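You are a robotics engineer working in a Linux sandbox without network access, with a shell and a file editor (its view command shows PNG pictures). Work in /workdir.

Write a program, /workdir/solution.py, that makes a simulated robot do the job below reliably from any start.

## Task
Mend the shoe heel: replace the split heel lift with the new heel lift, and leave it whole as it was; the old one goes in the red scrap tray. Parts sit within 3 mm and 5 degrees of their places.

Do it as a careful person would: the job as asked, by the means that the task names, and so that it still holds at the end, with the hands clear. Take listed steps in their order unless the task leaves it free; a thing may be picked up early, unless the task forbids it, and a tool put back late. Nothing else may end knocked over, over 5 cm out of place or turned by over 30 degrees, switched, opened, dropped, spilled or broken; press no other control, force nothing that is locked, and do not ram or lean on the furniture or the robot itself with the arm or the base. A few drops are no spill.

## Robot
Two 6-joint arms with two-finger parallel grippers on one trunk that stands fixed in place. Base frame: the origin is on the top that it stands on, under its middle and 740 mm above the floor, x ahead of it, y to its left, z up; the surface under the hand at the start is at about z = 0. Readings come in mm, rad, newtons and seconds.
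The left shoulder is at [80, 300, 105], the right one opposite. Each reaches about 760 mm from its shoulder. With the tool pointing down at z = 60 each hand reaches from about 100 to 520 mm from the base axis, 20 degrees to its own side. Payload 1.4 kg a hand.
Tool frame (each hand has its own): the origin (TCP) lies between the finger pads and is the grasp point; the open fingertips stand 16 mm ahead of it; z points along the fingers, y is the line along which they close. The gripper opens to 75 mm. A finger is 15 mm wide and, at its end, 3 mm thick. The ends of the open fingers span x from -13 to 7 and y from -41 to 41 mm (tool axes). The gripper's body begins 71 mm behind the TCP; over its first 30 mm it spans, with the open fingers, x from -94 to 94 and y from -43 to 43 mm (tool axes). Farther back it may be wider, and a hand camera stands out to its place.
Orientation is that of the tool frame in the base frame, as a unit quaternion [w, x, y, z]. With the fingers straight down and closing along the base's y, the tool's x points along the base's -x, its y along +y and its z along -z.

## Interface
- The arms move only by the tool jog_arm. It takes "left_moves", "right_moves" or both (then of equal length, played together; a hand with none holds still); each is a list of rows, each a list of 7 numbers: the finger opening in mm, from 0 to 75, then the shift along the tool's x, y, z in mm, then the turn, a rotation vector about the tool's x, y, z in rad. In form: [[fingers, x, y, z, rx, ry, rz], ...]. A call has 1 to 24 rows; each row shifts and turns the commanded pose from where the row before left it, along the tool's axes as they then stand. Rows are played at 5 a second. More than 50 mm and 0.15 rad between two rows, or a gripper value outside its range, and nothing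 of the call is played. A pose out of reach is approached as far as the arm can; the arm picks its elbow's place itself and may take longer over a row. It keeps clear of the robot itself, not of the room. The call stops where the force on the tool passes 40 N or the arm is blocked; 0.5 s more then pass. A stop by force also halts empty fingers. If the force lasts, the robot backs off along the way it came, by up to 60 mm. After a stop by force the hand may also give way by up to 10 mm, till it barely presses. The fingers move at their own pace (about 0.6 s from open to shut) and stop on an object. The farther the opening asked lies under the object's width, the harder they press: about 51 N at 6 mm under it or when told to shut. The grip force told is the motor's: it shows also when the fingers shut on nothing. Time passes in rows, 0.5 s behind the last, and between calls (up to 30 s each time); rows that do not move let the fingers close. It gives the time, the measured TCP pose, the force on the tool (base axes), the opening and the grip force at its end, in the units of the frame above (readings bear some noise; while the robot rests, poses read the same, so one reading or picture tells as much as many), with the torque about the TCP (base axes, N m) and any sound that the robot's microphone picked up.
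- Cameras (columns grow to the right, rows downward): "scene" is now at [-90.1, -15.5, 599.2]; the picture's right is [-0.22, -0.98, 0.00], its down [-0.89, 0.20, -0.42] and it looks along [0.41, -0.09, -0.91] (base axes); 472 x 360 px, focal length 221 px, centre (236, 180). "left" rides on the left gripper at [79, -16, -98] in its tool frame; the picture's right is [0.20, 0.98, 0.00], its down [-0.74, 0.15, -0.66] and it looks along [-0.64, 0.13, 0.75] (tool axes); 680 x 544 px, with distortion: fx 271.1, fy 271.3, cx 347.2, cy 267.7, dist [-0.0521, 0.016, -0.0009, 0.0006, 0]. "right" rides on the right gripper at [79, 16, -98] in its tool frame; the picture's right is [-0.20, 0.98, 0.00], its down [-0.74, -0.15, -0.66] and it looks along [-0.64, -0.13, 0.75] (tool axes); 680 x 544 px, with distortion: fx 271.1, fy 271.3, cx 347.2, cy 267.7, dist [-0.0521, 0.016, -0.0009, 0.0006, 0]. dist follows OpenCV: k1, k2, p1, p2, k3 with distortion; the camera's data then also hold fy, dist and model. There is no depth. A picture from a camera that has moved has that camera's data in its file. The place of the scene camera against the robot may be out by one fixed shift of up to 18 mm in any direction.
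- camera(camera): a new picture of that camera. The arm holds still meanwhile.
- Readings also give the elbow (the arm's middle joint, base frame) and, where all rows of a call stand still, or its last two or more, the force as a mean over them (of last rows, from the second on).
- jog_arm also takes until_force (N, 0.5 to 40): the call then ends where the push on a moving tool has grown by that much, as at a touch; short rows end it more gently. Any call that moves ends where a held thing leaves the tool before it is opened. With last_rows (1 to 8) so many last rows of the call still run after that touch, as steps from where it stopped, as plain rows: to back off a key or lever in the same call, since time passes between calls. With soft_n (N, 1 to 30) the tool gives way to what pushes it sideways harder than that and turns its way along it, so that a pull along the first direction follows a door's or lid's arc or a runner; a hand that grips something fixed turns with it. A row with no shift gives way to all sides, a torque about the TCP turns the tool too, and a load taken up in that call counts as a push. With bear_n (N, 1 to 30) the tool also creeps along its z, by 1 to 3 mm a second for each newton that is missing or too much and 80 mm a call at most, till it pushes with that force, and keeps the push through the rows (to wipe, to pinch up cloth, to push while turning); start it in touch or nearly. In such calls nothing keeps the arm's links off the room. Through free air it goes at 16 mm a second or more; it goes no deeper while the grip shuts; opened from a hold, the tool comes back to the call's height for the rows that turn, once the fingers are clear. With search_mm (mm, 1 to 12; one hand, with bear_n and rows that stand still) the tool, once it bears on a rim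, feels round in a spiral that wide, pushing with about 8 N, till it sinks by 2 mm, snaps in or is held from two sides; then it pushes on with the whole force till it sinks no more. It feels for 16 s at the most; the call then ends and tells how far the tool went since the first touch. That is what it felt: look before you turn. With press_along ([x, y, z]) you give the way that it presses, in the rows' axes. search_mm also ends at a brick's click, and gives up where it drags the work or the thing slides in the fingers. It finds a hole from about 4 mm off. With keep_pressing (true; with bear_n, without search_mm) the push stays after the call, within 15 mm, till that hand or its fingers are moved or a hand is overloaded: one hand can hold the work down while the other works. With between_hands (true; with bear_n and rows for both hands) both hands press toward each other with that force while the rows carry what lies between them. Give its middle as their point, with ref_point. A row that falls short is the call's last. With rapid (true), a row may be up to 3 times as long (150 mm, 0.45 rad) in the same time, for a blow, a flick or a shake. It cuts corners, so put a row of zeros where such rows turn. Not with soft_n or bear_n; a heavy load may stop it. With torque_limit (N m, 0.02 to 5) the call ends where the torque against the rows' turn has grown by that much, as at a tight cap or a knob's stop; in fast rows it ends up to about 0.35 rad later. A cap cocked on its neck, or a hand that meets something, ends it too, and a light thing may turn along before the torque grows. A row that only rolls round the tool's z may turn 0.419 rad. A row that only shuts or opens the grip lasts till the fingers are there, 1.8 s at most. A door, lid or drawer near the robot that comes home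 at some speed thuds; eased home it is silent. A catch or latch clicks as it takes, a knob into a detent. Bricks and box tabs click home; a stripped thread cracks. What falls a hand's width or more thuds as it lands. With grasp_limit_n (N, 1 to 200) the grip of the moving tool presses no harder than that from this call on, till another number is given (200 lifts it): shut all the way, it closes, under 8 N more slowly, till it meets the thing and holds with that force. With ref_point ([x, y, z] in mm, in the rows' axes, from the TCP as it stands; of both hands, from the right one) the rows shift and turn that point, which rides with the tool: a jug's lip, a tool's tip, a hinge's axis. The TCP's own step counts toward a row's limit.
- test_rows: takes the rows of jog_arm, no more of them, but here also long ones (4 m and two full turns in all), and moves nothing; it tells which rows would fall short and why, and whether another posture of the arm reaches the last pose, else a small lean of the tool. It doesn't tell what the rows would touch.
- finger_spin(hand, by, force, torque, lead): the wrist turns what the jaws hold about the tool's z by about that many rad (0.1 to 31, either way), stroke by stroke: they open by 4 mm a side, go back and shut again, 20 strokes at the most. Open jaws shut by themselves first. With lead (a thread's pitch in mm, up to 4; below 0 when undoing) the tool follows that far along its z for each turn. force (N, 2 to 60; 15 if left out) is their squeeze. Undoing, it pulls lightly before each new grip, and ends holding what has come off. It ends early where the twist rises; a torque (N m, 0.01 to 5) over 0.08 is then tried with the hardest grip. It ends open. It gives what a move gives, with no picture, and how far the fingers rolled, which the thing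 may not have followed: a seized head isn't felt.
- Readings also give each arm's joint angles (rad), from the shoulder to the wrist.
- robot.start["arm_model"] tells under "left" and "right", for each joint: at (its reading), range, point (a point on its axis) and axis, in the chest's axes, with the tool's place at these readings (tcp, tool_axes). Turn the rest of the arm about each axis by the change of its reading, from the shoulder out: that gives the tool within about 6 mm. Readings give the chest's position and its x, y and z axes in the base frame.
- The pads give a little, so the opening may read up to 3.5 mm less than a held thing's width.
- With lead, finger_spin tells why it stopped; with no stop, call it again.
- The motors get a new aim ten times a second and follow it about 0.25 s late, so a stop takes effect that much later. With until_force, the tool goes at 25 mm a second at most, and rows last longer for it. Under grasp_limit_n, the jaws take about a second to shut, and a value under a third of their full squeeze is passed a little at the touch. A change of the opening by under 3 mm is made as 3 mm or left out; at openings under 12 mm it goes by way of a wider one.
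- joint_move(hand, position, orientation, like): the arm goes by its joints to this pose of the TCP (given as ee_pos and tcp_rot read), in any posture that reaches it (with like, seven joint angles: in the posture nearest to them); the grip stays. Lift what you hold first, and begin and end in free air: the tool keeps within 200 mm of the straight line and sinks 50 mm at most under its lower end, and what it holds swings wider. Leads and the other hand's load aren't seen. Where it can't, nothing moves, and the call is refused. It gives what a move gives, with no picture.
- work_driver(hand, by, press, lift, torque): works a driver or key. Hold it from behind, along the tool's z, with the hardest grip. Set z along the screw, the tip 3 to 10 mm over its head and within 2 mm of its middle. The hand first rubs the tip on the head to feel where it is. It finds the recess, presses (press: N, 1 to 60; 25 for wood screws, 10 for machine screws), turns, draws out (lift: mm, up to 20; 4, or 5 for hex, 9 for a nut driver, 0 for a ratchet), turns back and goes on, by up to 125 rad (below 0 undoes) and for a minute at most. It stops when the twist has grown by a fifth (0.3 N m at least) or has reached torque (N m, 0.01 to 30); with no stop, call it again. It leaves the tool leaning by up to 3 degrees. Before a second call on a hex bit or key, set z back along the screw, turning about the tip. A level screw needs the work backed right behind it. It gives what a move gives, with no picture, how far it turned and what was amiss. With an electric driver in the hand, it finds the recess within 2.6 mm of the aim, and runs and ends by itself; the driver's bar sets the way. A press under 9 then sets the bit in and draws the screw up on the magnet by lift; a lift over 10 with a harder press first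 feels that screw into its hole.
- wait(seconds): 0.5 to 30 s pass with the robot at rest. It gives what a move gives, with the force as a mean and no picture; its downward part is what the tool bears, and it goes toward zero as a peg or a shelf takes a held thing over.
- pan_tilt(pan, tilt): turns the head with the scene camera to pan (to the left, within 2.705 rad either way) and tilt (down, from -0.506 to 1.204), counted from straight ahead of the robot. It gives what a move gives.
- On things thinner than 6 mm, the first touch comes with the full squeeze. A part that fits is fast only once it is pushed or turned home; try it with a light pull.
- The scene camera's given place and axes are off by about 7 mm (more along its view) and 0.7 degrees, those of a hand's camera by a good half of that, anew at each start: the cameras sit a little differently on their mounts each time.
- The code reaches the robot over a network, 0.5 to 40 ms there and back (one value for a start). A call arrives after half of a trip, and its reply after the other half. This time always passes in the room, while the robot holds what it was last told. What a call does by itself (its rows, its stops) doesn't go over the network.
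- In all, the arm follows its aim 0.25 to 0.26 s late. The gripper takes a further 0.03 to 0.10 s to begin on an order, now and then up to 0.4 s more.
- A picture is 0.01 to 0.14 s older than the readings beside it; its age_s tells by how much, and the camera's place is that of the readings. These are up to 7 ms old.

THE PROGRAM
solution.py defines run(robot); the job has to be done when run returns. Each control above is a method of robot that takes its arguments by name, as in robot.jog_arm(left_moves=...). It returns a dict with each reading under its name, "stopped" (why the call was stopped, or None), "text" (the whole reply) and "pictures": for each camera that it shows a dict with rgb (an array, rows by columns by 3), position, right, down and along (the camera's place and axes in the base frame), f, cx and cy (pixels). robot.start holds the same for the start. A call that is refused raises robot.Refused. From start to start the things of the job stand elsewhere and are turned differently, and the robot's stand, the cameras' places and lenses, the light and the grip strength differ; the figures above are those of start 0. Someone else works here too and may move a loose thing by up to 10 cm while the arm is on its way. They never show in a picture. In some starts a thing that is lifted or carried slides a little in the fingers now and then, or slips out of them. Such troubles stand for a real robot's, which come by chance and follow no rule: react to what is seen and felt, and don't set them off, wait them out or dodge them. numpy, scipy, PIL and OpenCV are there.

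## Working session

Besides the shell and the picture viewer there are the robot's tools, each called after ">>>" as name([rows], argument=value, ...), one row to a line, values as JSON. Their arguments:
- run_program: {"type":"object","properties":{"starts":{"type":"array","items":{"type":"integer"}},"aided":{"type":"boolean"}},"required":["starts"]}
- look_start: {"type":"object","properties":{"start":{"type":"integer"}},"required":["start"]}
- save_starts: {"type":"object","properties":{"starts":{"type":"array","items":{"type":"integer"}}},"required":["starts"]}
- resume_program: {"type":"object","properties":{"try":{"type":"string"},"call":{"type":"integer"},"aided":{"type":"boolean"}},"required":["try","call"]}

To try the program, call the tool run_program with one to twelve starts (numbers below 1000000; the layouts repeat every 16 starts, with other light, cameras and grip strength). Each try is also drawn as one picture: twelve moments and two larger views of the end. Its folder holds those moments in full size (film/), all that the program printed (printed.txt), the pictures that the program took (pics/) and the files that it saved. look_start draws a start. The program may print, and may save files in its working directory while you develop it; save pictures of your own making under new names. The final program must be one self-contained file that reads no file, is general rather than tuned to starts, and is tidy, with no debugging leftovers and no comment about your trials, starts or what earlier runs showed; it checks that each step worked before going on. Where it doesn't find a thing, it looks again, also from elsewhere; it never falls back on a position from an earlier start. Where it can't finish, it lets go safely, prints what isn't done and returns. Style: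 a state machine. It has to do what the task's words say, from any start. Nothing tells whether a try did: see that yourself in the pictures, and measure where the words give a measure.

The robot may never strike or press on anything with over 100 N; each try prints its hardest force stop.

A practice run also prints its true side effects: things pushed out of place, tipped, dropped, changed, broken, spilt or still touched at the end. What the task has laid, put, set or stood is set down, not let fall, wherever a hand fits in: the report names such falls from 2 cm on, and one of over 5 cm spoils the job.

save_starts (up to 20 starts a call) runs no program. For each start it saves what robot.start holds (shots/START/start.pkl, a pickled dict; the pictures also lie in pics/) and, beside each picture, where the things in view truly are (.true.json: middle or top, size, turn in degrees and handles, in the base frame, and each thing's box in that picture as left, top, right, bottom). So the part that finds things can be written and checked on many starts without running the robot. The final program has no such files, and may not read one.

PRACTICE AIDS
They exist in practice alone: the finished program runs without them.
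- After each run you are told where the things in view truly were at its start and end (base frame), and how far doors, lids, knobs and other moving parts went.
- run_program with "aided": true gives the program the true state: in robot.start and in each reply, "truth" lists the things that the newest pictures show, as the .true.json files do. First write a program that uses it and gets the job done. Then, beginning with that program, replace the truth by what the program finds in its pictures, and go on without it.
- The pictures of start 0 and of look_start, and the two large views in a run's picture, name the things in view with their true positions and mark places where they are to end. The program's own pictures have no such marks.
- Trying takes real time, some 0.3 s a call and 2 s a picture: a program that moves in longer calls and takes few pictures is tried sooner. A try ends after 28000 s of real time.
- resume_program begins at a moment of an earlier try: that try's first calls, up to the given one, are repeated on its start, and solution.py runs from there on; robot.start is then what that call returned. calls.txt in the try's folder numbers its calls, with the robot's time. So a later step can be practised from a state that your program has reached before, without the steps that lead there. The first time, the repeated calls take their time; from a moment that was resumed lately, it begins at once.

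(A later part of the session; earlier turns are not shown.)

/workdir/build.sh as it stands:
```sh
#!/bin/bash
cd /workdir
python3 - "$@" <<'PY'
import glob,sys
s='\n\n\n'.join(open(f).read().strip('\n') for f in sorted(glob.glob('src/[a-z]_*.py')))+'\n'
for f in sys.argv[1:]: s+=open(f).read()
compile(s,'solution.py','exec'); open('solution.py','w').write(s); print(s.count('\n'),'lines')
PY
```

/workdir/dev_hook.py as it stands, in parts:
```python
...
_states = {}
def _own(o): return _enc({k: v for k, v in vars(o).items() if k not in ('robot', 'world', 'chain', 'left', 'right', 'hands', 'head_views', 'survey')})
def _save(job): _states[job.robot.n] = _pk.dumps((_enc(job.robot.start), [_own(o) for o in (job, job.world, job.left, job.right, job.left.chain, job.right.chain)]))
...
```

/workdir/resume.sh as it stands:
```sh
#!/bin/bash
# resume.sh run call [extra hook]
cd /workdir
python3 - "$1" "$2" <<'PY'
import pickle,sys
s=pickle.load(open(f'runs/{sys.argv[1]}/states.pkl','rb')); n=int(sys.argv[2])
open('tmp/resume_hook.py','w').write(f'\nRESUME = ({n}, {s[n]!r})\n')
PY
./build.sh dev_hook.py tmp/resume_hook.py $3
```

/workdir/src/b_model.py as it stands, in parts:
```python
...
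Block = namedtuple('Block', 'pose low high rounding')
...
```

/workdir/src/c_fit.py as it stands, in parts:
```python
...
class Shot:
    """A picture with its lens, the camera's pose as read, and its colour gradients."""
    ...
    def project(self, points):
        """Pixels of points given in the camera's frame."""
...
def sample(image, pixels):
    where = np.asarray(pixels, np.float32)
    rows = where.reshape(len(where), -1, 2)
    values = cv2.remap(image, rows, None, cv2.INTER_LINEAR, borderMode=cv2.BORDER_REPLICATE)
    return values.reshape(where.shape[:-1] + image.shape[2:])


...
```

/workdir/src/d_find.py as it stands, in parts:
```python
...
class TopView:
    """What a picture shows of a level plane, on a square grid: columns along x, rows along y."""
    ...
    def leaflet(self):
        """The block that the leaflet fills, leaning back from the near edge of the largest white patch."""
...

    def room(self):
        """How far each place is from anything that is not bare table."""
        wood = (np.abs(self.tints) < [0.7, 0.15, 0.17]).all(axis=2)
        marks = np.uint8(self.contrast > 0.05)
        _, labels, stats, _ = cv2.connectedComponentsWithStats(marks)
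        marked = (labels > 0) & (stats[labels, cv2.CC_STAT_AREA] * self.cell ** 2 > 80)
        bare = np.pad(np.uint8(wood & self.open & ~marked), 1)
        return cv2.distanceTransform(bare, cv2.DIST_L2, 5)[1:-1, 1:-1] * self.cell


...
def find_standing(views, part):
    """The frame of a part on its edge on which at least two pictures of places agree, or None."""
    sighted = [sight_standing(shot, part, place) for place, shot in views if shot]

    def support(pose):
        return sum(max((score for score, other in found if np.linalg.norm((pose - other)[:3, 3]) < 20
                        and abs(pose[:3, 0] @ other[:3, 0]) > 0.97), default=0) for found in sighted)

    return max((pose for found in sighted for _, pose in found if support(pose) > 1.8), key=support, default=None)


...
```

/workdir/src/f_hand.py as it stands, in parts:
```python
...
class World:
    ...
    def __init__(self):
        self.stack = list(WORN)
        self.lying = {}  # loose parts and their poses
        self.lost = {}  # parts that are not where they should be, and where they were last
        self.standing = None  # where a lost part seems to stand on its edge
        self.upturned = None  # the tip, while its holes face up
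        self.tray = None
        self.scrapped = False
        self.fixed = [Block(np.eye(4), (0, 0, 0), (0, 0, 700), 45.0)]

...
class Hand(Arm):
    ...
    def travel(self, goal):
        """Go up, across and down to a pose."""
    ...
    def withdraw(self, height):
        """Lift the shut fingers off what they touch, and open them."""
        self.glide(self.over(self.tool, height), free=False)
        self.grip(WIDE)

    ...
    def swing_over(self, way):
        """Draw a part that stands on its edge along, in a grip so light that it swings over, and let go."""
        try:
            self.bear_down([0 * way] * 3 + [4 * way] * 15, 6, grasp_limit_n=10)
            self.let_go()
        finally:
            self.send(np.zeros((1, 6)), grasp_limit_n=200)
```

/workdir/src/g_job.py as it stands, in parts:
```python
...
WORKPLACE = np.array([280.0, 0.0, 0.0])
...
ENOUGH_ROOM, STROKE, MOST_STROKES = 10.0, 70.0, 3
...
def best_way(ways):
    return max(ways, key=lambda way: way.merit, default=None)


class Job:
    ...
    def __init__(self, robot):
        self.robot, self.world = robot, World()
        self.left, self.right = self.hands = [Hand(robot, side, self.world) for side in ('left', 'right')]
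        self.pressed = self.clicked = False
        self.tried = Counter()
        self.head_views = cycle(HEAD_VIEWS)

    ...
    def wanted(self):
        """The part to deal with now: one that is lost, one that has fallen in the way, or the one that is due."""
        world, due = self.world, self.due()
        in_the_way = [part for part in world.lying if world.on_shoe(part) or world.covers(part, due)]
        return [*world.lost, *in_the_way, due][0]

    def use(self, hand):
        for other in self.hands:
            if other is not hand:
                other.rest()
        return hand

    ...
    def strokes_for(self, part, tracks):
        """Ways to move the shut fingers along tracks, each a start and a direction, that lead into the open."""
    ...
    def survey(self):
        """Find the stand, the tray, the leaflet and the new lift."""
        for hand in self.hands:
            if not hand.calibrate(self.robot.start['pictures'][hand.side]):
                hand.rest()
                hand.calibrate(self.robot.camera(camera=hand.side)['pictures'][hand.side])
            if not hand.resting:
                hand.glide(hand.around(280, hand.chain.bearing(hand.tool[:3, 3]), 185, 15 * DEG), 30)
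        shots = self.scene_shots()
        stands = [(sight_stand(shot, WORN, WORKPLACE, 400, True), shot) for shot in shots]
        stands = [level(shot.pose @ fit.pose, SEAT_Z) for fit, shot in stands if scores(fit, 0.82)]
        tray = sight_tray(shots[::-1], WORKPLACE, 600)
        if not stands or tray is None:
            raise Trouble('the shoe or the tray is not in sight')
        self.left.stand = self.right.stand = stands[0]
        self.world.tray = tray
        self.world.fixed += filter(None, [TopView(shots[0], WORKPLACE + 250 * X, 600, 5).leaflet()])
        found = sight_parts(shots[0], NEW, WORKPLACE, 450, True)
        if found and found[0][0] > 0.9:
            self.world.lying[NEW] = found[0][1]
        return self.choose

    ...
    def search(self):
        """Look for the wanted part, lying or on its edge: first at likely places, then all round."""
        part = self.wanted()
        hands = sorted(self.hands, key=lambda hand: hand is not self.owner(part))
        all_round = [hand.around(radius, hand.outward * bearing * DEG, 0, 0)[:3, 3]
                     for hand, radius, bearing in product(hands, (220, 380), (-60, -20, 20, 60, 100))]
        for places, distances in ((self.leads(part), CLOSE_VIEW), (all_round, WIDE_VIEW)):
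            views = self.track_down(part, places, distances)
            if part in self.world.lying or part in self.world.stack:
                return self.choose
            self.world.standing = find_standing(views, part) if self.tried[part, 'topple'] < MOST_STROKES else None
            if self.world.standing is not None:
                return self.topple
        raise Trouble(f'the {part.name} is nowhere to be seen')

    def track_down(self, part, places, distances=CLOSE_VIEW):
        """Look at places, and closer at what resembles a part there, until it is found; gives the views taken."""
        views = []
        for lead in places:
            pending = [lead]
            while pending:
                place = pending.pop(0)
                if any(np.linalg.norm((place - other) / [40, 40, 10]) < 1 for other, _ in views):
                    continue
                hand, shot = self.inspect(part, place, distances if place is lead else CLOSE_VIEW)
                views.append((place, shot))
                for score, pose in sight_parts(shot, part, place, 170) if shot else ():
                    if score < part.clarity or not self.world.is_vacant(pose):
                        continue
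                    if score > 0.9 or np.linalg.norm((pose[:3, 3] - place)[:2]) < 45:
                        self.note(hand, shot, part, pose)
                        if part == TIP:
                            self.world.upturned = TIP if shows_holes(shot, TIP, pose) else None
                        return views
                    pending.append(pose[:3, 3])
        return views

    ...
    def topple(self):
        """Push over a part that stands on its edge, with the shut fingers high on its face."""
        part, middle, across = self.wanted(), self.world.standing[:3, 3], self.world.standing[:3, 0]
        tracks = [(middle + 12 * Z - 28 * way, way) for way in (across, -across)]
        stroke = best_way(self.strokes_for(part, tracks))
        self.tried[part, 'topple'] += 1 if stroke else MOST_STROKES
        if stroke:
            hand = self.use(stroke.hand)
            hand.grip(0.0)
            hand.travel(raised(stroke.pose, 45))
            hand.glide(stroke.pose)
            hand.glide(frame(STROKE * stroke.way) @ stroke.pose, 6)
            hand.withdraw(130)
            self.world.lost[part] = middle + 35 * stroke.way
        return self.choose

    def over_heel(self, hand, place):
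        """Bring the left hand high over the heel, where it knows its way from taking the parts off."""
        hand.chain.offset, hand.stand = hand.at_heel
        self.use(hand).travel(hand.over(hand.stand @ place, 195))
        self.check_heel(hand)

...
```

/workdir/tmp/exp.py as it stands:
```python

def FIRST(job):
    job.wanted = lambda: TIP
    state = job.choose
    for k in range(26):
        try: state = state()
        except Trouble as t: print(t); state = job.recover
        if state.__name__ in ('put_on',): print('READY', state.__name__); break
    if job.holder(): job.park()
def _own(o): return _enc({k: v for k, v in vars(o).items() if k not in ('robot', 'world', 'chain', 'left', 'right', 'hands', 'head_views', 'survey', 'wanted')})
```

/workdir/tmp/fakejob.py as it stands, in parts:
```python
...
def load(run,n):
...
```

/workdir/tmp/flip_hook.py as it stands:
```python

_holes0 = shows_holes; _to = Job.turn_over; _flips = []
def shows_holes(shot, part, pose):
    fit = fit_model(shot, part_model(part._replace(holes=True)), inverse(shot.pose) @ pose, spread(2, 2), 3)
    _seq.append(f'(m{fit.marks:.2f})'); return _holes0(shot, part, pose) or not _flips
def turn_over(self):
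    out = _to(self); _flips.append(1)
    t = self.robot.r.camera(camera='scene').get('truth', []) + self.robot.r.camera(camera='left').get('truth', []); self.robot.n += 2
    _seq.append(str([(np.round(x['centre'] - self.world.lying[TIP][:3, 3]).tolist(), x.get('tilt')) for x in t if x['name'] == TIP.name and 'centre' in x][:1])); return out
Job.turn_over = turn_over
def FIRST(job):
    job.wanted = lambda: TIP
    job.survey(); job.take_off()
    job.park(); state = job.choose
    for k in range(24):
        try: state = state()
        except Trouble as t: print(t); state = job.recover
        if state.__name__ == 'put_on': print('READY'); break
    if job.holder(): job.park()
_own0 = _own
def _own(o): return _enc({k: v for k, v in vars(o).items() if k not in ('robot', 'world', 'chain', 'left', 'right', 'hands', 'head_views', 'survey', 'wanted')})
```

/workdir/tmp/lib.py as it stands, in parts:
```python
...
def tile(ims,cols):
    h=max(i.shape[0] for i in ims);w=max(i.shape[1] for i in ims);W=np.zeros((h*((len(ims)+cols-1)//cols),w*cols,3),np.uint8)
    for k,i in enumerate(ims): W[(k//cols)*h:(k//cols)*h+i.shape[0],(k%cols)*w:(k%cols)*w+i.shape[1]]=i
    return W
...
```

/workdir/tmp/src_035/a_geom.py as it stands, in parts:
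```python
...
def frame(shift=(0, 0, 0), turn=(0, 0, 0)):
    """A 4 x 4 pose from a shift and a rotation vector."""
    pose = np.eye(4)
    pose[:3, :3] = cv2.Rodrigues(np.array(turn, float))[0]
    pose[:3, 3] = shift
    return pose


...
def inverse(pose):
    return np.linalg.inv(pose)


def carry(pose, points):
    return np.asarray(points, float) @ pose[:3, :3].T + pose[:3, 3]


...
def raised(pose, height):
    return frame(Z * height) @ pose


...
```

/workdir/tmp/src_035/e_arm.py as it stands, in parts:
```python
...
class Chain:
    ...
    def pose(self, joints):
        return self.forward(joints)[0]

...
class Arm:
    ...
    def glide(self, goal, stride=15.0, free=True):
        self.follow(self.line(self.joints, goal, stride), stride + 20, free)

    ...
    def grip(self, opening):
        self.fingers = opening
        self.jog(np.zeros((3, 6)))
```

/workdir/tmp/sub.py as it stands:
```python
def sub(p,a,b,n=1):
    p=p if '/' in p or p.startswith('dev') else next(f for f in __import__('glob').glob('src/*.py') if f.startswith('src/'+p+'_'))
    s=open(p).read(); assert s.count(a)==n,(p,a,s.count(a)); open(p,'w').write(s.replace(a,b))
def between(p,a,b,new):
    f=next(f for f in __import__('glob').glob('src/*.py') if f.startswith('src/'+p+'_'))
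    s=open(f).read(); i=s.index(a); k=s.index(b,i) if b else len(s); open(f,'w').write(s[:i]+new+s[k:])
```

View /workdir/runs/045_start155/film.png

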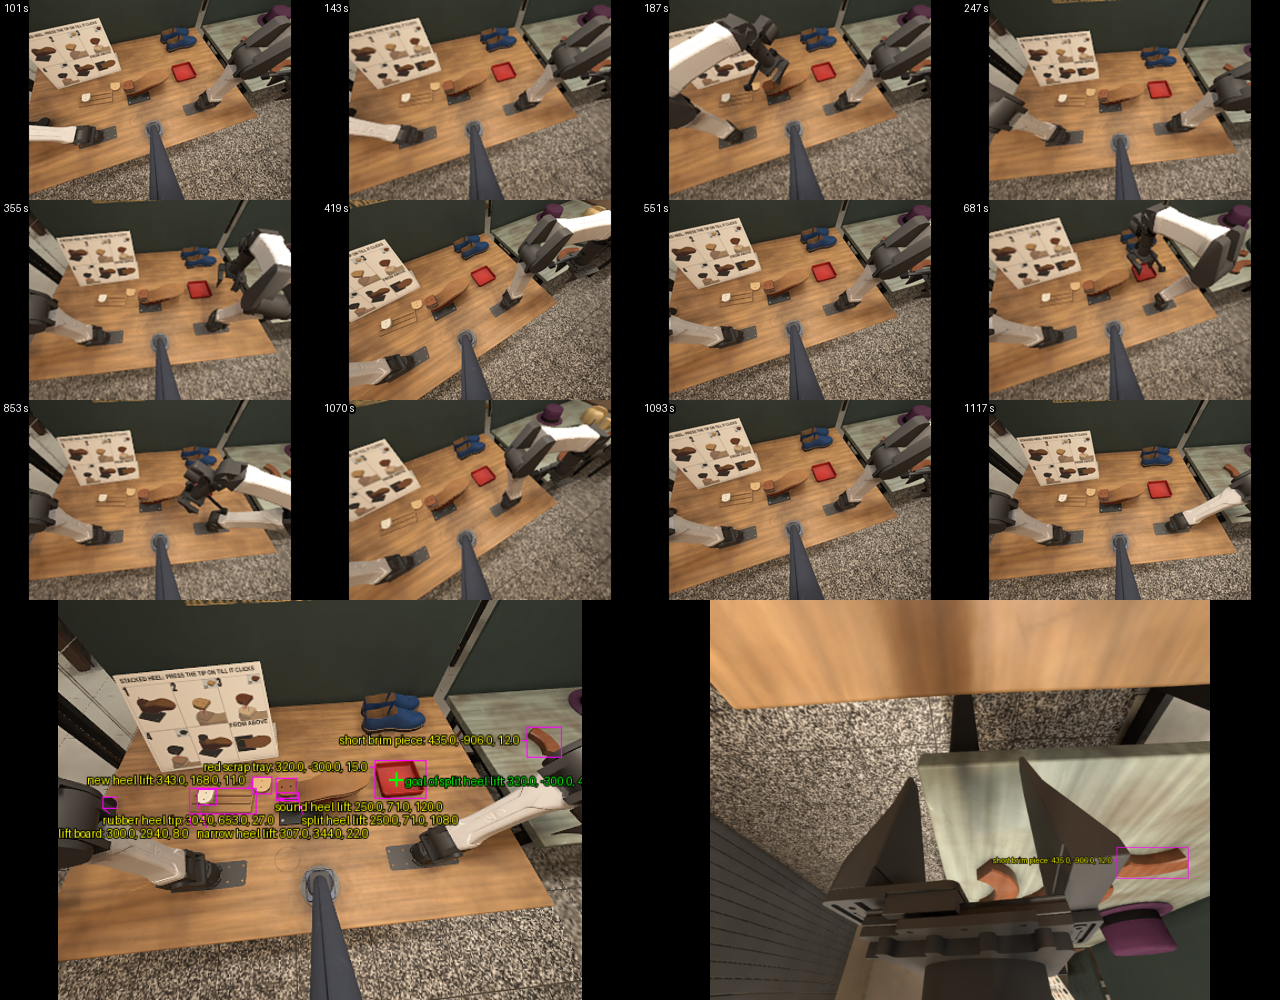

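```bash
cd /workdir && rm -rf tmp/src_046 && cp -r src tmp/src_046 && ls data | head -50 | tr '\n' ' '; ls shots | tr '\n' ' '; echo; cat > tmp/t.py <<'E'
exec(open('tmp/lib.py').read())
ims=[]
for run in sorted(glob.glob('runs/036_*'))+sorted(glob.glob('runs/035_*'))[:4]:
    fs=[f for f in sorted(glob.glob(f'{run}/pics/*_scene.png'),key=lambda f:int(os.path.basename(f).split('_')[0]))]
    s=Shot(vis.load(fs[2]))
    v=TopView(s,np.array([530,0,45.]),600,5)
    blue=v.open&(v.tints[...,1]<-0.6)&(v.tints[...,2]<-0.6)
    p=v.places[blue]
    print(run[5:],len(p)*25, np.percentile(p,[2,98],axis=0)[:,:2].T.round().tolist(), np.median(v.tints[blue],axis=0))
    im=sample(s.rgb,s.project(carry(inverse(s.pose),v.places))).clip(0,255).astype(np.uint8); im[blue]=(0,255,0); ims.append(im)
cv2.imwrite('tmp/m.png',tile(ims,6)[...,::-1])
E
python3 - < tmp/t.py
```

```text
0 1 10 11 12 13 14 15 2 3 4 5 6 7 8 9 0 1 10 11 12 13 14 15 2 3 4 5 6 7 8 9 
036_start140 13350 [[470.0, 640.0], [-585.0, -380.0]] [-0.58 -0.67 -0.78]
036_start141 16250 [[540.0, 720.0], [-505.0, -295.0]] [-0.67 -0.67 -0.79]
036_start142 16925 [[535.0, 715.0], [-375.0, -165.0]] [-0.59 -0.67 -0.79]
036_start143 17300 [[545.0, 730.0], [-495.0, -280.0]] [-0.67 -0.68 -0.78]
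036_start144 15225 [[516.0, 690.0], [-480.0, -275.0]] [-0.64 -0.66 -0.78]
036_start145 18000 [[565.0, 750.0], [-375.0, -160.0]] [-0.64 -0.67 -0.78]
036_start146 17200 [[545.0, 730.0], [-505.0, -300.0]] [-0.66 -0.68 -0.78]
036_start147 15525 [[535.0, 705.0], [-475.0, -265.0]] [-0.61 -0.66 -0.77]
036_start148 19450 [[545.0, 735.0], [-480.0, -265.0]] [-0.66 -0.68 -0.78]
036_start149 14500 [[430.0, 600.0], [-555.0, -355.0]] [-0.67 -0.68 -0.78]
036_start150 14875 [[510.0, 690.0], [-530.0, -320.0]] [-0.62 -0.67 -0.78]
036_start151 16100 [[505.0, 686.0], [-490.0, -285.0]] [-0.64 -0.68 -0.79]
035_start128 16950 [[535.0, 715.0], [-477.0, -270.0]] [-0.68 -0.66 -0.79]
035_start129 15925 [[525.0, 705.0], [-375.0, -180.0]] [-0.65 -0.66 -0.78]
035_start130 16350 [[520.0, 695.0], [-495.0, -290.0]] [-0.72 -0.67 -0.78]
035_start131 17200 [[574.0, 760.0], [-495.0, -284.0]] [-0.64 -0.68 -0.78]
```

View /workdir/tmp/m.png

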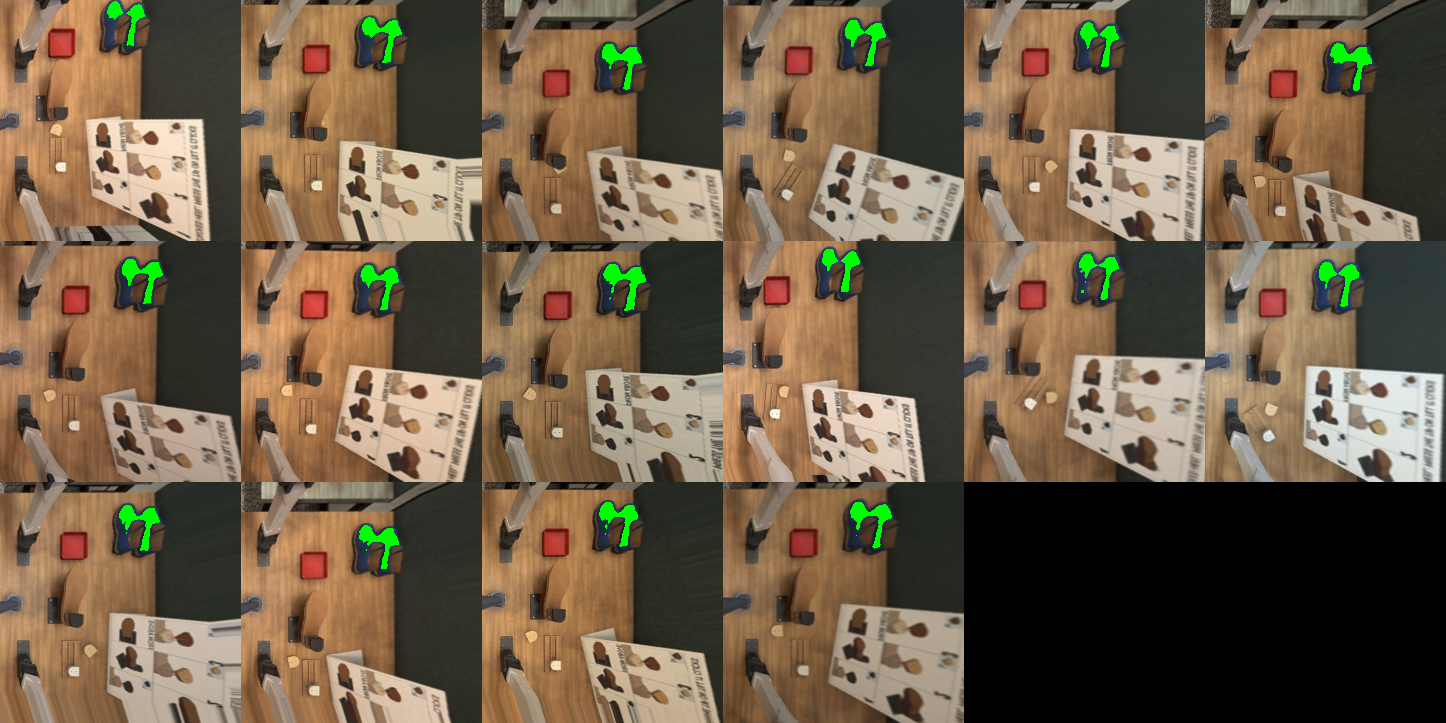

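```bash
cd /workdir && python3 - <<'E'
exec(open('tmp/sub.py').read())
sub('d','''    def room(self):
''','''    def loafers(self):
        """The block that the blue loafers fill, or None."""
        blue = self.places[self.open & (self.tints[..., 1] < -0.55) & (self.tints[..., 2] < -0.62)]
        if len(blue) * self.cell ** 2 < 70 ** 2:
            return None
        low, high = np.percentile(blue[:, :2], [2, 98], axis=0)
        return Block(np.eye(4), (*low, 0), (*high, 95), 25.0)

    def room(self):
''')
sub('g','''        self.world.fixed += filter(None, [TopView(shots[0], WORKPLACE + 250 * X, 600, 5).leaflet()])
''','''        far_left, far_right = (TopView(shot, WORKPLACE + [250, 0, z], 600, 5) for shot, z in zip(shots, (0, 45)))
        self.world.fixed += filter(None, [far_left.leaflet(), far_right.loafers()])
''')
sub('g','Find the stand, the tray, the leaflet and the new lift.','Find the stand, the tray, the new lift and what stands round them.')
sub('g','if score > 0.9 or np.linalg.norm((pose[:3, 3] - place)[:2]) < 45:','if np.linalg.norm((pose[:3, 3] - place)[:2]) < 45:')
sub('d','"""The frame of a part on its edge on which at least two pictures of places agree, or None."""','"""Frames of a part on its edge on which at least two pictures of places agree."""')
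sub('d','return max((pose for found in sighted for _, pose in found if support(pose) > 1.8), key=support, default=None)','return [pose for found in sighted for _, pose in found if support(pose) > 1.8]')
sub('f','''        self.standing = None  # where a lost part seems to stand on its edge
''','')
sub('g','''            self.world.standing = find_standing(views, part) if self.tried[part, 'topple'] < MOST_STROKES else None
            if self.world.standing is not None:
                return self.topple
''','''            tracks = [(pose[:3, 3] + 12 * Z - 28 * way, way) for pose in find_standing(views, part)
                      for way in (pose[:3, 0], -pose[:3, 0])]
            self.shove = best_way(self.strokes_for(part, tracks))
            if self.shove and self.tried[part, 'topple'] < MOST_STROKES:
                return self.topple
''')
between('g',"        part, middle, across = self.wanted(), self.world.standing","    def over_heel",'''        part, hand, start, way = self.wanted(), self.use(self.shove.hand), self.shove.pose, self.shove.way
        self.tried[part, 'topple'] += 1
        self.world.lost[part] = start[:3, 3] + 60 * way
        hand.grip(0.0)
        hand.travel(raised(start, 45))
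        hand.glide(start)
        hand.glide(frame(STROKE * way) @ start, 6)
        hand.withdraw(130)
        return self.choose

''')
sub('g','''        self.tried = Counter()
''','''        self.shove = None  # the stroke that topples a part which stands on its edge
        self.tried = Counter()
''')
sub('f','[4 * way] * 15','[4 * way] * 20')
sub('dev_hook.py',"'head_views', 'survey')","'head_views', 'survey', 'shove', 'wanted')")
E
sed -i '/^def _own/d' tmp/exp.py; sed -i '/^_own0/d; /^def _own/d' tmp/flip_hook.py
awk 'length>120{print FILENAME": "FNR}' src/*.py; ./resume.sh 039_start155 86 tmp/exp.py
```

```text
1852 lines
```

>>> resume_program(try="039_start155", call=86, aided=true)

```text
start 155: the program ran to its end; ended at 357 s after 121 calls; force stops 0; side effects: none; picture: runs/047_start155/film.png
truly, at the start (base frame, mm): new heel lift middle [343.0, 168.0, 11.0], turned -6.0 degrees; sound heel lift middle [250.0, 71.0, 120.0], turned -90.0 degrees; rubber heel tip middle [250.0, 70.0, 132.0], turned -90.0 degrees; split heel lift middle [250.0, 71.0, 108.0], turned -90.0 degrees; red scrap tray top [320.0, -300.0, 4.0], turned -90.0 degrees; red scrap tray middle [320.0, -300.0, 15.0], turned -90.0 degrees; narrow heel lift middle [307.0, 344.0, 22.0], turned -6.0 degrees; lift board middle [300.0, 294.0, 8.0], turned -96.0 degrees; leaflet middle [550.0, 328.0, 133.0], turned -86.0 degrees; mended loafer middle [578.0, -387.0, 44.0], turned -82.0 degrees; mended loafer middle [682.0, -373.0, 44.0], turned -82.0 degrees
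truly, at the end (base frame, mm): new heel lift middle [343.0, 168.0, 11.0], turned -6.0 degrees; sound heel lift middle [250.0, 71.0, 120.0], turned -90.0 degrees; rubber heel tip middle [192.0, 553.0, 6.0], turned 66.0 degrees; split heel lift middle [250.0, 71.0, 108.0], turned -90.0 degrees; red scrap tray top [320.0, -300.0, 4.0], turned -90.0 degrees; narrow heel lift middle [307.0, 344.0, 22.0], turned -6.0 degrees; lift board middle [300.0, 294.0, 8.0], turned -96.0 degrees; leaflet middle [550.0, 328.0, 133.0], turned -86.0 degrees
READY put_on
search:rubber#86 topple:rubber#127 search:rubber#135 pick_up:rubber#137 turn_over:rubber#148 pick_up:rubber#162 park:rubber#176 pick_up:rubber#186 park:rubber#197
```

```bash
cd /workdir && ./build.sh dev_hook.py tmp/drop_hook.py
```

```text
1859 lines
```

>>> run_program(starts=[160,161,162,163,164,165,166,167], aided=true)

```text
start 160: the program ran to its end; ended at 497 s after 343 calls; force stops 0; side effects: none; picture: runs/048_start160/film.png
truly, at the start (base frame, mm): new heel lift middle [407.0, 247.0, 6.0], turned 49.0 degrees; sound heel lift middle [250.0, 71.0, 120.0], turned -90.0 degrees; rubber heel tip middle [250.0, 70.0, 132.0], turned -90.0 degrees; split heel lift middle [250.0, 71.0, 108.0], turned -90.0 degrees; red scrap tray top [320.0, -300.0, 4.0], turned -90.0 degrees; red scrap tray middle [320.0, -300.0, 15.0], turned -90.0 degrees; narrow heel lift middle [312.0, 350.0, 22.0], turned 0.0 degrees; lift board middle [310.0, 300.0, 8.0], turned -90.0 degrees; leaflet middle [608.0, 265.0, 133.0], turned -88.0 degrees; mended loafer middle [578.0, -387.0, 44.0], turned -82.0 degrees; mended loafer middle [682.0, -373.0, 44.0], turned -82.0 degrees
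truly, at the end (base frame, mm): new heel lift middle [249.0, 71.0, 108.0], turned -90.0 degrees; sound heel lift middle [250.0, 71.0, 120.0], turned -89.0 degrees; rubber heel tip middle [250.0, 70.0, 132.0], turned -90.0 degrees; split heel lift middle [322.0, -304.0, 10.0], turned -93.0 degrees; red scrap tray top [320.0, -300.0, 4.0], turned -90.0 degrees; narrow heel lift middle [313.0, 349.0, 22.0], turned 4.0 degrees
park: the rubber heel tip slipped out of the fingers
scrap: the split heel lift slipped out of the fingers
pick_up: the left hand stopped: out of reach
put_on: the rubber heel tip slipped out of the fingers
put_on: the rubber heel tip slipped out of the fingers
The heel is mended and the split lift lies in the tray.
survey:rubber#0 take_off:rubber#10 park:rubber#24 [DROP [181. 556. 148.] -> [([91.0, 520.0, 6.0], -142, 180)]]! recover:rubber#31 search:rubber#34 take_off:sound#38 park:sound#50 take_off:split#60 scrap:split#78 [DROP [ 347. -160.  168.] -> [([354.0, -117.0, 6.0], -141, 0)]]! recover:split#82 search:split#85 pick_up:split#87 scrap:split#98 pick_up:new#111 put_on:new#124 pick_up:sound#140 put_on:sound#152 pick_up:rubber#170! recover:rubber#176 pick_up:rubber#179 park:rubber#190 pick_up:rubber#200 turn_over:rubber#211 pick_up:rubber#225 park:rubber#237 pick_up:rubber#247 put_on:rubber#258 [DROP [326. 359.  79.] -> [([320.0, 371.0, 34.0], 66, 0)]]! recover:rubber#262 search:rubber#265 pick_up:rubber#282 put_on:rubber#293 [DROP [318. 200.  81.] -> [([317.0, 225.0, 22.0], -7, 0)]]! recover:rubber#297 search:rubber#300 pick_up:rubber#302 put_on:rubber#313 press_home:#326 finish:#339

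start 161: the program ran to its end; ended at 366 s after 252 calls; force stops 0; side effects: heel split was dropped, not set down; picture: runs/048_start161/film.png
truly, at the start (base frame, mm): new heel lift middle [216.0, 308.0, 6.0], turned 168.0 degrees; sound heel lift middle [250.0, 171.0, 120.0], turned -90.0 degrees; rubber heel tip middle [250.0, 170.0, 132.0], turned -90.0 degrees; split heel lift middle [250.0, 171.0, 108.0], turned -90.0 degrees; red scrap tray top [320.0, -200.0, 4.0], turned -90.0 degrees; red scrap tray middle [320.0, -200.0, 15.0], turned -90.0 degrees; mended loafer middle [578.0, -287.0, 44.0], turned -82.0 degrees; lift board middle [310.0, 400.0, 8.0], turned -90.0 degrees; narrow heel lift middle [312.0, 450.0, 22.0], turned 0.0 degrees; leaflet middle [518.0, 473.0, 133.0], turned -98.0 degrees; mended loafer middle [682.0, -273.0, 44.0], turned -82.0 degrees
truly, at the end (base frame, mm): new heel lift middle [250.0, 171.0, 108.0], turned -90.0 degrees; sound heel lift middle [284.0, 310.0, 6.0], turned -45.0 degrees; rubber heel tip middle [145.0, 536.0, 6.0], turned 125.0 degrees; split heel lift middle [319.0, -204.0, 10.0], turned -160.0 degrees; red scrap tray top [320.0, -201.0, 4.0], turned -90.0 degrees; narrow heel lift middle [312.0, 486.0, 22.0], turned -5.0 degrees; lift board middle [306.0, 437.0, 8.0], turned -95.0 degrees
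park: the rubber heel tip slipped out of the fingers
park: the sound heel lift slipped out of the fingers
scrap: the split heel lift slipped out of the fingers
park: the new heel lift slipped out of the fingers
pick_up: the left hand met something
pick_up: the left hand met something
pick_up: the left hand met something
pick_up: the left hand met something
pick_up: the left hand met something
Not done: put the sound heel lift on; put the rubber heel tip on; press the tip home; check the mended heel.
survey:rubber#0 take_off:rubber#10 park:rubber#23 [DROP [185. 549. 167.] -> [([145.0, 536.0, 6.0], 125, 180)]]! recover:rubber#28 search:rubber#31 take_off:sound#33 park:sound#44 [DROP [288. 217. 174.] -> [([304.0, 262.0, 6.0], -40, 0)]]! recover:sound#48 search:sound#51 take_off:split#57 scrap:split#82 [DROP [ 305. -205.  146.] -> [([315.0, -197.0, 10.0], -158, 0)]]! recover:split#90 search:split#93 pick_up:split#95 scrap:split#106 pick_up:new#119 park:new#131 [DROP [233. 350.  76.] -> [([218.0, 333.0, 6.0], 178, 0)]]! recover:new#135 search:new#138 pick_up:new#140 park:new#151 pick_up:new#162 put_on:new#173 pick_up:sound#187 draw_out:sound#189 pick_up:sound#198! recover:sound#205 pick_up:sound#208! recover:sound#215 pick_up:sound#218! recover:sound#225 pick_up:sound#228! recover:sound#235 pick_up:sound#238! recover:sound#245 recover:sound#248

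start 162: the program ran to its end; ended at 422 s after 299 calls; force stops 0; side effects: none; picture: runs/048_start162/film.png
truly, at the start (base frame, mm): new heel lift middle [195.0, 198.0, 6.0], turned 155.0 degrees; sound heel lift middle [250.0, 71.0, 120.0], turned -90.0 degrees; rubber heel tip middle [250.0, 70.0, 132.0], turned -90.0 degrees; split heel lift middle [250.0, 71.0, 108.0], turned -90.0 degrees; red scrap tray top [320.0, -300.0, 4.0], turned -90.0 degrees; red scrap tray middle [320.0, -300.0, 15.0], turned -90.0 degrees; narrow heel lift middle [312.0, 350.0, 22.0], turned 0.0 degrees; lift board middle [310.0, 300.0, 8.0], turned -90.0 degrees; leaflet middle [607.0, 388.0, 133.0], turned -104.0 degrees; mended loafer middle [578.0, -387.0, 44.0], turned -82.0 degrees; mended loafer middle [682.0, -373.0, 44.0], turned -82.0 degrees
truly, at the end (base frame, mm): new heel lift middle [250.0, 71.0, 108.0], turned -90.0 degrees; sound heel lift middle [250.0, 71.0, 120.0], turned -90.0 degrees; rubber heel tip middle [250.0, 70.0, 132.0], turned -90.0 degrees; split heel lift middle [318.0, -302.0, 10.0], turned 179.0 degrees; red scrap tray top [320.0, -300.0, 4.0], turned -90.0 degrees; narrow heel lift middle [312.0, 355.0, 22.0], turned 0.0 degrees; lift board middle [311.0, 305.0, 8.0], turned -90.0 degrees
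park: the sound heel lift slipped out of the fingers
put_on: the new heel lift slipped out of the fingers
pick_up: the left hand met something
pick_up: the hand does not get close enough
The heel is mended and the split lift lies in the tray.
survey:rubber#0 take_off:rubber#10 park:rubber#24 take_off:sound#34 park:sound#47 [DROP [338. 207.  71.] -> [([315.0, 168.0, 6.0], -62, 0)]]! recover:sound#51 search:sound#54 take_off:split#56 scrap:split#76 pick_up:new#92 park:new#104 pick_up:new#115 put_on:new#126 [DROP [307. 466.  79.] -> [([270.0, 485.0, 6.0], 28, 0)]]! recover:new#130 search:new#133 pick_up:new#137 put_on:new#148 pick_up:sound#162! recover:sound#169 pick_up:sound#172! recover:sound#203 pick_up:sound#206 draw_out:sound#210 pick_up:sound#219 put_on:sound#234 pick_up:rubber#249 put_on:rubber#261 press_home:#281 finish:#295

start 163: the program ran to its end; ended at 421 s after 305 calls; force stops 0; side effects: none; picture: runs/048_start163/film.png
truly, at the start (base frame, mm): new heel lift middle [187.0, 155.0, 6.0], turned -6.0 degrees; sound heel lift middle [250.0, 71.0, 120.0], turned -90.0 degrees; rubber heel tip middle [250.0, 70.0, 132.0], turned -90.0 degrees; split heel lift middle [250.0, 71.0, 108.0], turned -90.0 degrees; red scrap tray top [320.0, -300.0, 4.0], turned -90.0 degrees; red scrap tray middle [320.0, -300.0, 15.0], turned -90.0 degrees; narrow heel lift middle [312.0, 350.0, 22.0], turned 0.0 degrees; lift board middle [310.0, 300.0, 8.0], turned -90.0 degrees; leaflet middle [588.0, 236.0, 133.0], turned -81.0 degrees; mended loafer middle [578.0, -387.0, 44.0], turned -82.0 degrees; mended loafer middle [682.0, -373.0, 44.0], turned -82.0 degrees
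truly, at the end (base frame, mm): new heel lift middle [250.0, 71.0, 108.0], turned -90.0 degrees; sound heel lift middle [250.0, 70.0, 120.0], turned -90.0 degrees; rubber heel tip middle [250.0, 70.0, 132.0], turned -90.0 degrees; split heel lift middle [317.0, -299.0, 10.0], turned 176.0 degrees; red scrap tray top [320.0, -300.0, 4.0], turned -90.0 degrees; narrow heel lift middle [317.0, 356.0, 22.0], turned 0.0 degrees
park: the sound heel lift slipped out of the fingers
scrap: caught again
park: the new heel lift slipped out of the fingers
pick_up: the new heel lift is not where it was
put_on: the new heel lift slipped out of the fingers
The heel is mended and the split lift lies in the tray.
survey:rubber#0 take_off:rubber#11 park:rubber#28 take_off:sound#38 park:sound#50 [DROP [335. 203.  73.] -> [([312.0, 174.0, 11.0], -67, 10)]]! recover:sound#54 search:sound#57 take_off:split#59 scrap:split#79 [DROP [ 307. -307.   28.] -> [([316.0, -302.0, 10.0], 176, 0)]]! recover:split#87 scrap:split#89 pick_up:new#102 park:new#115 [DROP [203. 530. 120.] -> [([266.0, 523.0, 6.0], -21, 0)]]! recover:new#120 search:new#123 pick_up:new#127! recover:new#131 pick_up:new#134 put_on:new#147 [DROP [334. 334.  76.] -> [([319.0, 373.0, 34.0], -37, 0)]]! recover:new#151 search:new#154 pick_up:new#163 put_on:new#180 pick_up:sound#200 park:sound#221 pick_up:sound#233 put_on:sound#244 pick_up:rubber#261 put_on:rubber#273 press_home:#287 finish:#301

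start 164: the program ran to its end; ended at 399 s after 278 calls; force stops 0; side effects: none; picture: runs/048_start164/film.png
truly, at the start (base frame, mm): new heel lift middle [184.0, 164.0, 6.0], turned -144.0 degrees; sound heel lift middle [250.0, 71.0, 120.0], turned -90.0 degrees; rubber heel tip middle [250.0, 70.0, 132.0], turned -90.0 degrees; split heel lift middle [250.0, 71.0, 108.0], turned -90.0 degrees; red scrap tray top [320.0, -300.0, 4.0], turned -90.0 degrees; red scrap tray middle [320.0, -300.0, 15.0], turned -90.0 degrees; narrow heel lift middle [312.0, 350.0, 22.0], turned 0.0 degrees; lift board middle [310.0, 300.0, 8.0], turned -90.0 degrees; leaflet middle [585.0, 238.0, 133.0], turned -94.0 degrees; mended loafer middle [578.0, -387.0, 44.0], turned -82.0 degrees; mended loafer middle [682.0, -373.0, 44.0], turned -82.0 degrees
truly, at the end (base frame, mm): new heel lift middle [250.0, 71.0, 108.0], turned -89.0 degrees; sound heel lift middle [250.0, 71.0, 120.0], turned -90.0 degrees; rubber heel tip middle [250.0, 70.0, 132.0], turned -90.0 degrees; split heel lift middle [330.0, -302.0, 10.0], turned 179.0 degrees; red scrap tray top [320.0, -300.0, 4.0], turned -90.0 degrees; narrow heel lift middle [311.0, 350.0, 22.0], turned 0.0 degrees; lift board middle [310.0, 300.0, 8.0], turned -90.0 degrees
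park: the sound heel lift slipped out of the fingers
take_off: the split heel lift slipped out of the fingers
put_on: the sound heel lift slipped out of the fingers
put_on: caught again
The heel is mended and the split lift lies in the tray.
survey:rubber#0 take_off:rubber#10 park:rubber#25 take_off:sound#36 park:sound#48 [DROP [281. 560.  37.] -> [([292.0, 558.0, 6.0], 51, 0)]]! recover:sound#57 search:sound#60 take_off:split#62 [DROP [255.  57. 192.] -> [([88.0, 159.0, 6.0], -44, 0)]]! recover:split#87 search:split#90 pick_up:split#105 scrap:split#120 pick_up:new#136 put_on:new#149 pick_up:sound#162 put_on:sound#174 [DROP [350. 183.  79.] -> [([387.0, 217.0, 6.0], -37, 0)]]! recover:sound#179 search:sound#182 pick_up:sound#186 put_on:sound#197 [DROP [238.  69. 131.] -> [([250.0, 71.0, 120.0], -90, 0)]]! recover:sound#214 put_on:sound#216 pick_up:rubber#232 put_on:rubber#244 press_home:#259 finish:#274

start 165: the program ran to its end; ended at 388 s after 269 calls; force stops 0; side effects: none; picture: runs/048_start165/film.png
truly, at the start (base frame, mm): new heel lift middle [246.0, 182.0, 16.0], turned 16.0 degrees; sound heel lift middle [150.0, 21.0, 120.0], turned -90.0 degrees; rubber heel tip middle [150.0, 20.0, 132.0], turned -90.0 degrees; split heel lift middle [150.0, 21.0, 108.0], turned -90.0 degrees; red scrap tray top [220.0, -350.0, 4.0], turned -90.0 degrees; narrow heel lift middle [196.0, 294.0, 22.0], turned 6.0 degrees; lift board middle [199.0, 245.0, 8.0], turned -84.0 degrees; leaflet middle [475.0, 347.0, 133.0], turned -96.0 degrees; mended loafer middle [478.0, -437.0, 44.0], turned -82.0 degrees; red scrap tray middle [220.0, -350.0, 15.0], turned -90.0 degrees; mended loafer middle [582.0, -423.0, 44.0], turned -82.0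 degrees
truly, at the end (base frame, mm): new heel lift middle [150.0, 21.0, 108.0], turned -91.0 degrees; sound heel lift middle [150.0, 21.0, 120.0], turned -90.0 degrees; rubber heel tip middle [150.0, 20.0, 132.0], turned -90.0 degrees; split heel lift middle [217.0, -353.0, 10.0], turned -158.0 degrees; red scrap tray top [220.0, -350.0, 4.0], turned -90.0 degrees; red scrap tray middle [220.0, -350.0, 15.0], turned -90.0 degrees; narrow heel lift middle [196.0, 294.0, 22.0], turned 6.0 degrees; lift board middle [199.0, 245.0, 8.0], turned -84.0 degrees
park: the rubber heel tip slipped out of the fingers
put_on: the sound heel lift slipped out of the fingers
put_on: the sound heel lift slipped out of the fingers
put_on: the rubber heel tip slipped out of the fingers
The heel is mended and the split lift lies in the tray.
survey:rubber#0 take_off:rubber#10 park:rubber#26 [DROP [260. 492.  73.] -> [([311.0, 454.0, 6.0], 34, 0)]]! recover:rubber#31 search:rubber#34 take_off:sound#36 park:sound#47 take_off:split#58 scrap:split#74 search:new#88 pick_up:new#101 put_on:new#112 pick_up:sound#131 put_on:sound#145 [DROP [243. 529.  72.] -> [([242.0, 545.0, 6.0], 59, 0)]]! recover:sound#149 search:sound#152 pick_up:sound#154 put_on:sound#165 [DROP [274.  97.  74.] -> [([299.0, 139.0, 6.0], -46, 0)]]! recover:sound#170 search:sound#173 pick_up:sound#175 put_on:sound#186 pick_up:rubber#201 put_on:rubber#213 [DROP [287. 456.  74.] -> [([310.0, 456.0, 6.0], 30, 0)]]! recover:rubber#217 search:rubber#220 pick_up:rubber#222 put_on:rubber#233 press_home:#251 finish:#265

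start 166: the program ran to its end; ended at 371 s after 261 calls; force stops 0; side effects: heel split was dropped, not set down; picture: runs/048_start166/film.png
truly, at the start (base frame, mm): new heel lift middle [371.0, 175.0, 10.0], turned 174.0 degrees; sound heel lift middle [200.0, 21.0, 120.0], turned -90.0 degrees; rubber heel tip middle [200.0, 20.0, 132.0], turned -90.0 degrees; split heel lift middle [200.0, 21.0, 108.0], turned -90.0 degrees; red scrap tray top [270.0, -350.0, 4.0], turned -90.0 degrees; red scrap tray middle [270.0, -350.0, 15.0], turned -90.0 degrees; narrow heel lift middle [252.0, 200.0, 22.0], turned 36.0 degrees; leaflet middle [569.0, 178.0, 133.0], turned -82.0 degrees; lift board middle [281.0, 159.0, 8.0], turned -54.0 degrees; mended loafer middle [528.0, -437.0, 44.0], turned -82.0 degrees; mended loafer middle [632.0, -423.0, 44.0], turned -82.0 degrees
truly, at the end (base frame, mm): new heel lift middle [200.0, 21.0, 108.0], turned -90.0 degrees; sound heel lift middle [200.0, 21.0, 120.0], turned -89.0 degrees; rubber heel tip middle [200.0, 20.0, 132.0], turned -90.0 degrees; split heel lift middle [261.0, -326.0, 10.0], turned 147.0 degrees; red scrap tray top [270.0, -350.0, 4.0], turned -90.0 degrees; red scrap tray middle [270.0, -350.0, 15.0], turned -90.0 degrees
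park: the sound heel lift slipped out of the fingers
scrap: the split heel lift slipped out of the fingers
park: the new heel lift slipped out of the fingers
put_on: the new heel lift slipped out of the fingers
The heel is mended and the split lift lies in the tray.
survey:rubber#0 take_off:rubber#10 park:rubber#23 take_off:sound#33 park:sound#47 [DROP [316. 128.  72.] -> [([279.0, 106.0, 18.0], -63, 17)]]! recover:sound#51 search:sound#54 take_off:split#56 scrap:split#71 [DROP [ 257. -356.  108.] -> [([261.0, -326.0, 10.0], 147, 180)]]! recover:split#80 search:split#83 pick_up:split#85 pick_up:new#87 park:new#99 [DROP [ 78. 580.  72.] -> [([95.0, 586.0, 6.0], 180, 0)]]! recover:new#107 search:new#110 pick_up:new#112 put_on:new#125 [DROP [325. 158.  76.] -> [([322.0, 189.0, 13.0], -10, 10)]]! recover:new#130 search:new#133 pick_up:new#135 put_on:new#146 pick_up:sound#159 park:sound#176 pick_up:sound#187 put_on:sound#198 pick_up:rubber#217 put_on:rubber#229 press_home:#243 finish:#257

start 167: the program ran to its end; ended at 417 s after 301 calls; force stops 0; side effects: none; picture: runs/048_start167/film.png
truly, at the start (base frame, mm): new heel lift middle [261.0, 258.0, 6.0], turned -68.0 degrees; sound heel lift middle [200.0, 71.0, 120.0], turned -90.0 degrees; rubber heel tip middle [200.0, 70.0, 132.0], turned -90.0 degrees; split heel lift middle [200.0, 71.0, 108.0], turned -90.0 degrees; red scrap tray top [270.0, -300.0, 4.0], turned -90.0 degrees; leaflet middle [541.0, 242.0, 133.0], turned -87.0 degrees; red scrap tray middle [270.0, -300.0, 15.0], turned -90.0 degrees; mended loafer middle [528.0, -387.0, 44.0], turned -82.0 degrees; narrow heel lift middle [239.0, 384.0, 22.0], turned -33.0 degrees; lift board middle [211.0, 343.0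, 8.0], turned -123.0 degrees; mended loafer middle [632.0, -373.0, 44.0], turned -82.0 degrees
truly, at the end (base frame, mm): new heel lift middle [200.0, 71.0, 108.0], turned -91.0 degrees; sound heel lift middle [200.0, 70.0, 120.0], turned -91.0 degrees; rubber heel tip middle [200.0, 70.0, 132.0], turned -90.0 degrees; split heel lift middle [266.0, -303.0, 10.0], turned 177.0 degrees; red scrap tray top [270.0, -300.0, 4.0], turned -90.0 degrees; narrow heel lift middle [239.0, 384.0, 22.0], turned -33.0 degrees; lift board middle [211.0, 343.0, 8.0], turned -123.0 degrees; red scrap tray middle [270.0, -300.0, 15.0], turned -90.0 degrees
park: the sound heel lift slipped out of the fingers
pick_up: the new heel lift is not where it was
put_on: the sound heel lift slipped out of the fingers
put_on: the sound heel lift slipped out of the fingers
park: the sound heel lift slipped out of the fingers
put_on: the rubber heel tip slipped out of the fingers
The heel is mended and the split lift lies in the tray.
survey:rubber#0 take_off:rubber#10 park:rubber#28 take_off:sound#38 park:sound#51 [DROP [337. 306.  75.] -> [([325.0, 261.0, 6.0], -23, 0)]]! recover:sound#55 search:sound#58 take_off:split#60 scrap:split#82 pick_up:new#98! recover:new#103 pick_up:new#106 put_on:new#119 pick_up:sound#132 put_on:sound#145 [DROP [292. 130. 136.] -> [([296.0, 157.0, 6.0], -54, 0)]]! recover:sound#149 search:sound#152 pick_up:sound#154 put_on:sound#165 [DROP [214.  70. 163.] -> [([200.0, 71.0, 120.0], -90, 0)]]! recover:sound#172 search:sound#175 pick_up:sound#177 park:sound#188 [DROP [147. 564.  84.] -> [([129.0, 550.0, 12.0], 24, 12)]]! recover:sound#195 search:sound#198 pick_up:sound#200 draw_out:sound#202 pick_up:sound#212 put_on:sound#225 pick_up:rubber#240 put_on:rubber#252!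 recover:rubber#253 search:rubber#256 pick_up:rubber#258 put_on:rubber#269 press_home:#283 finish:#297
```

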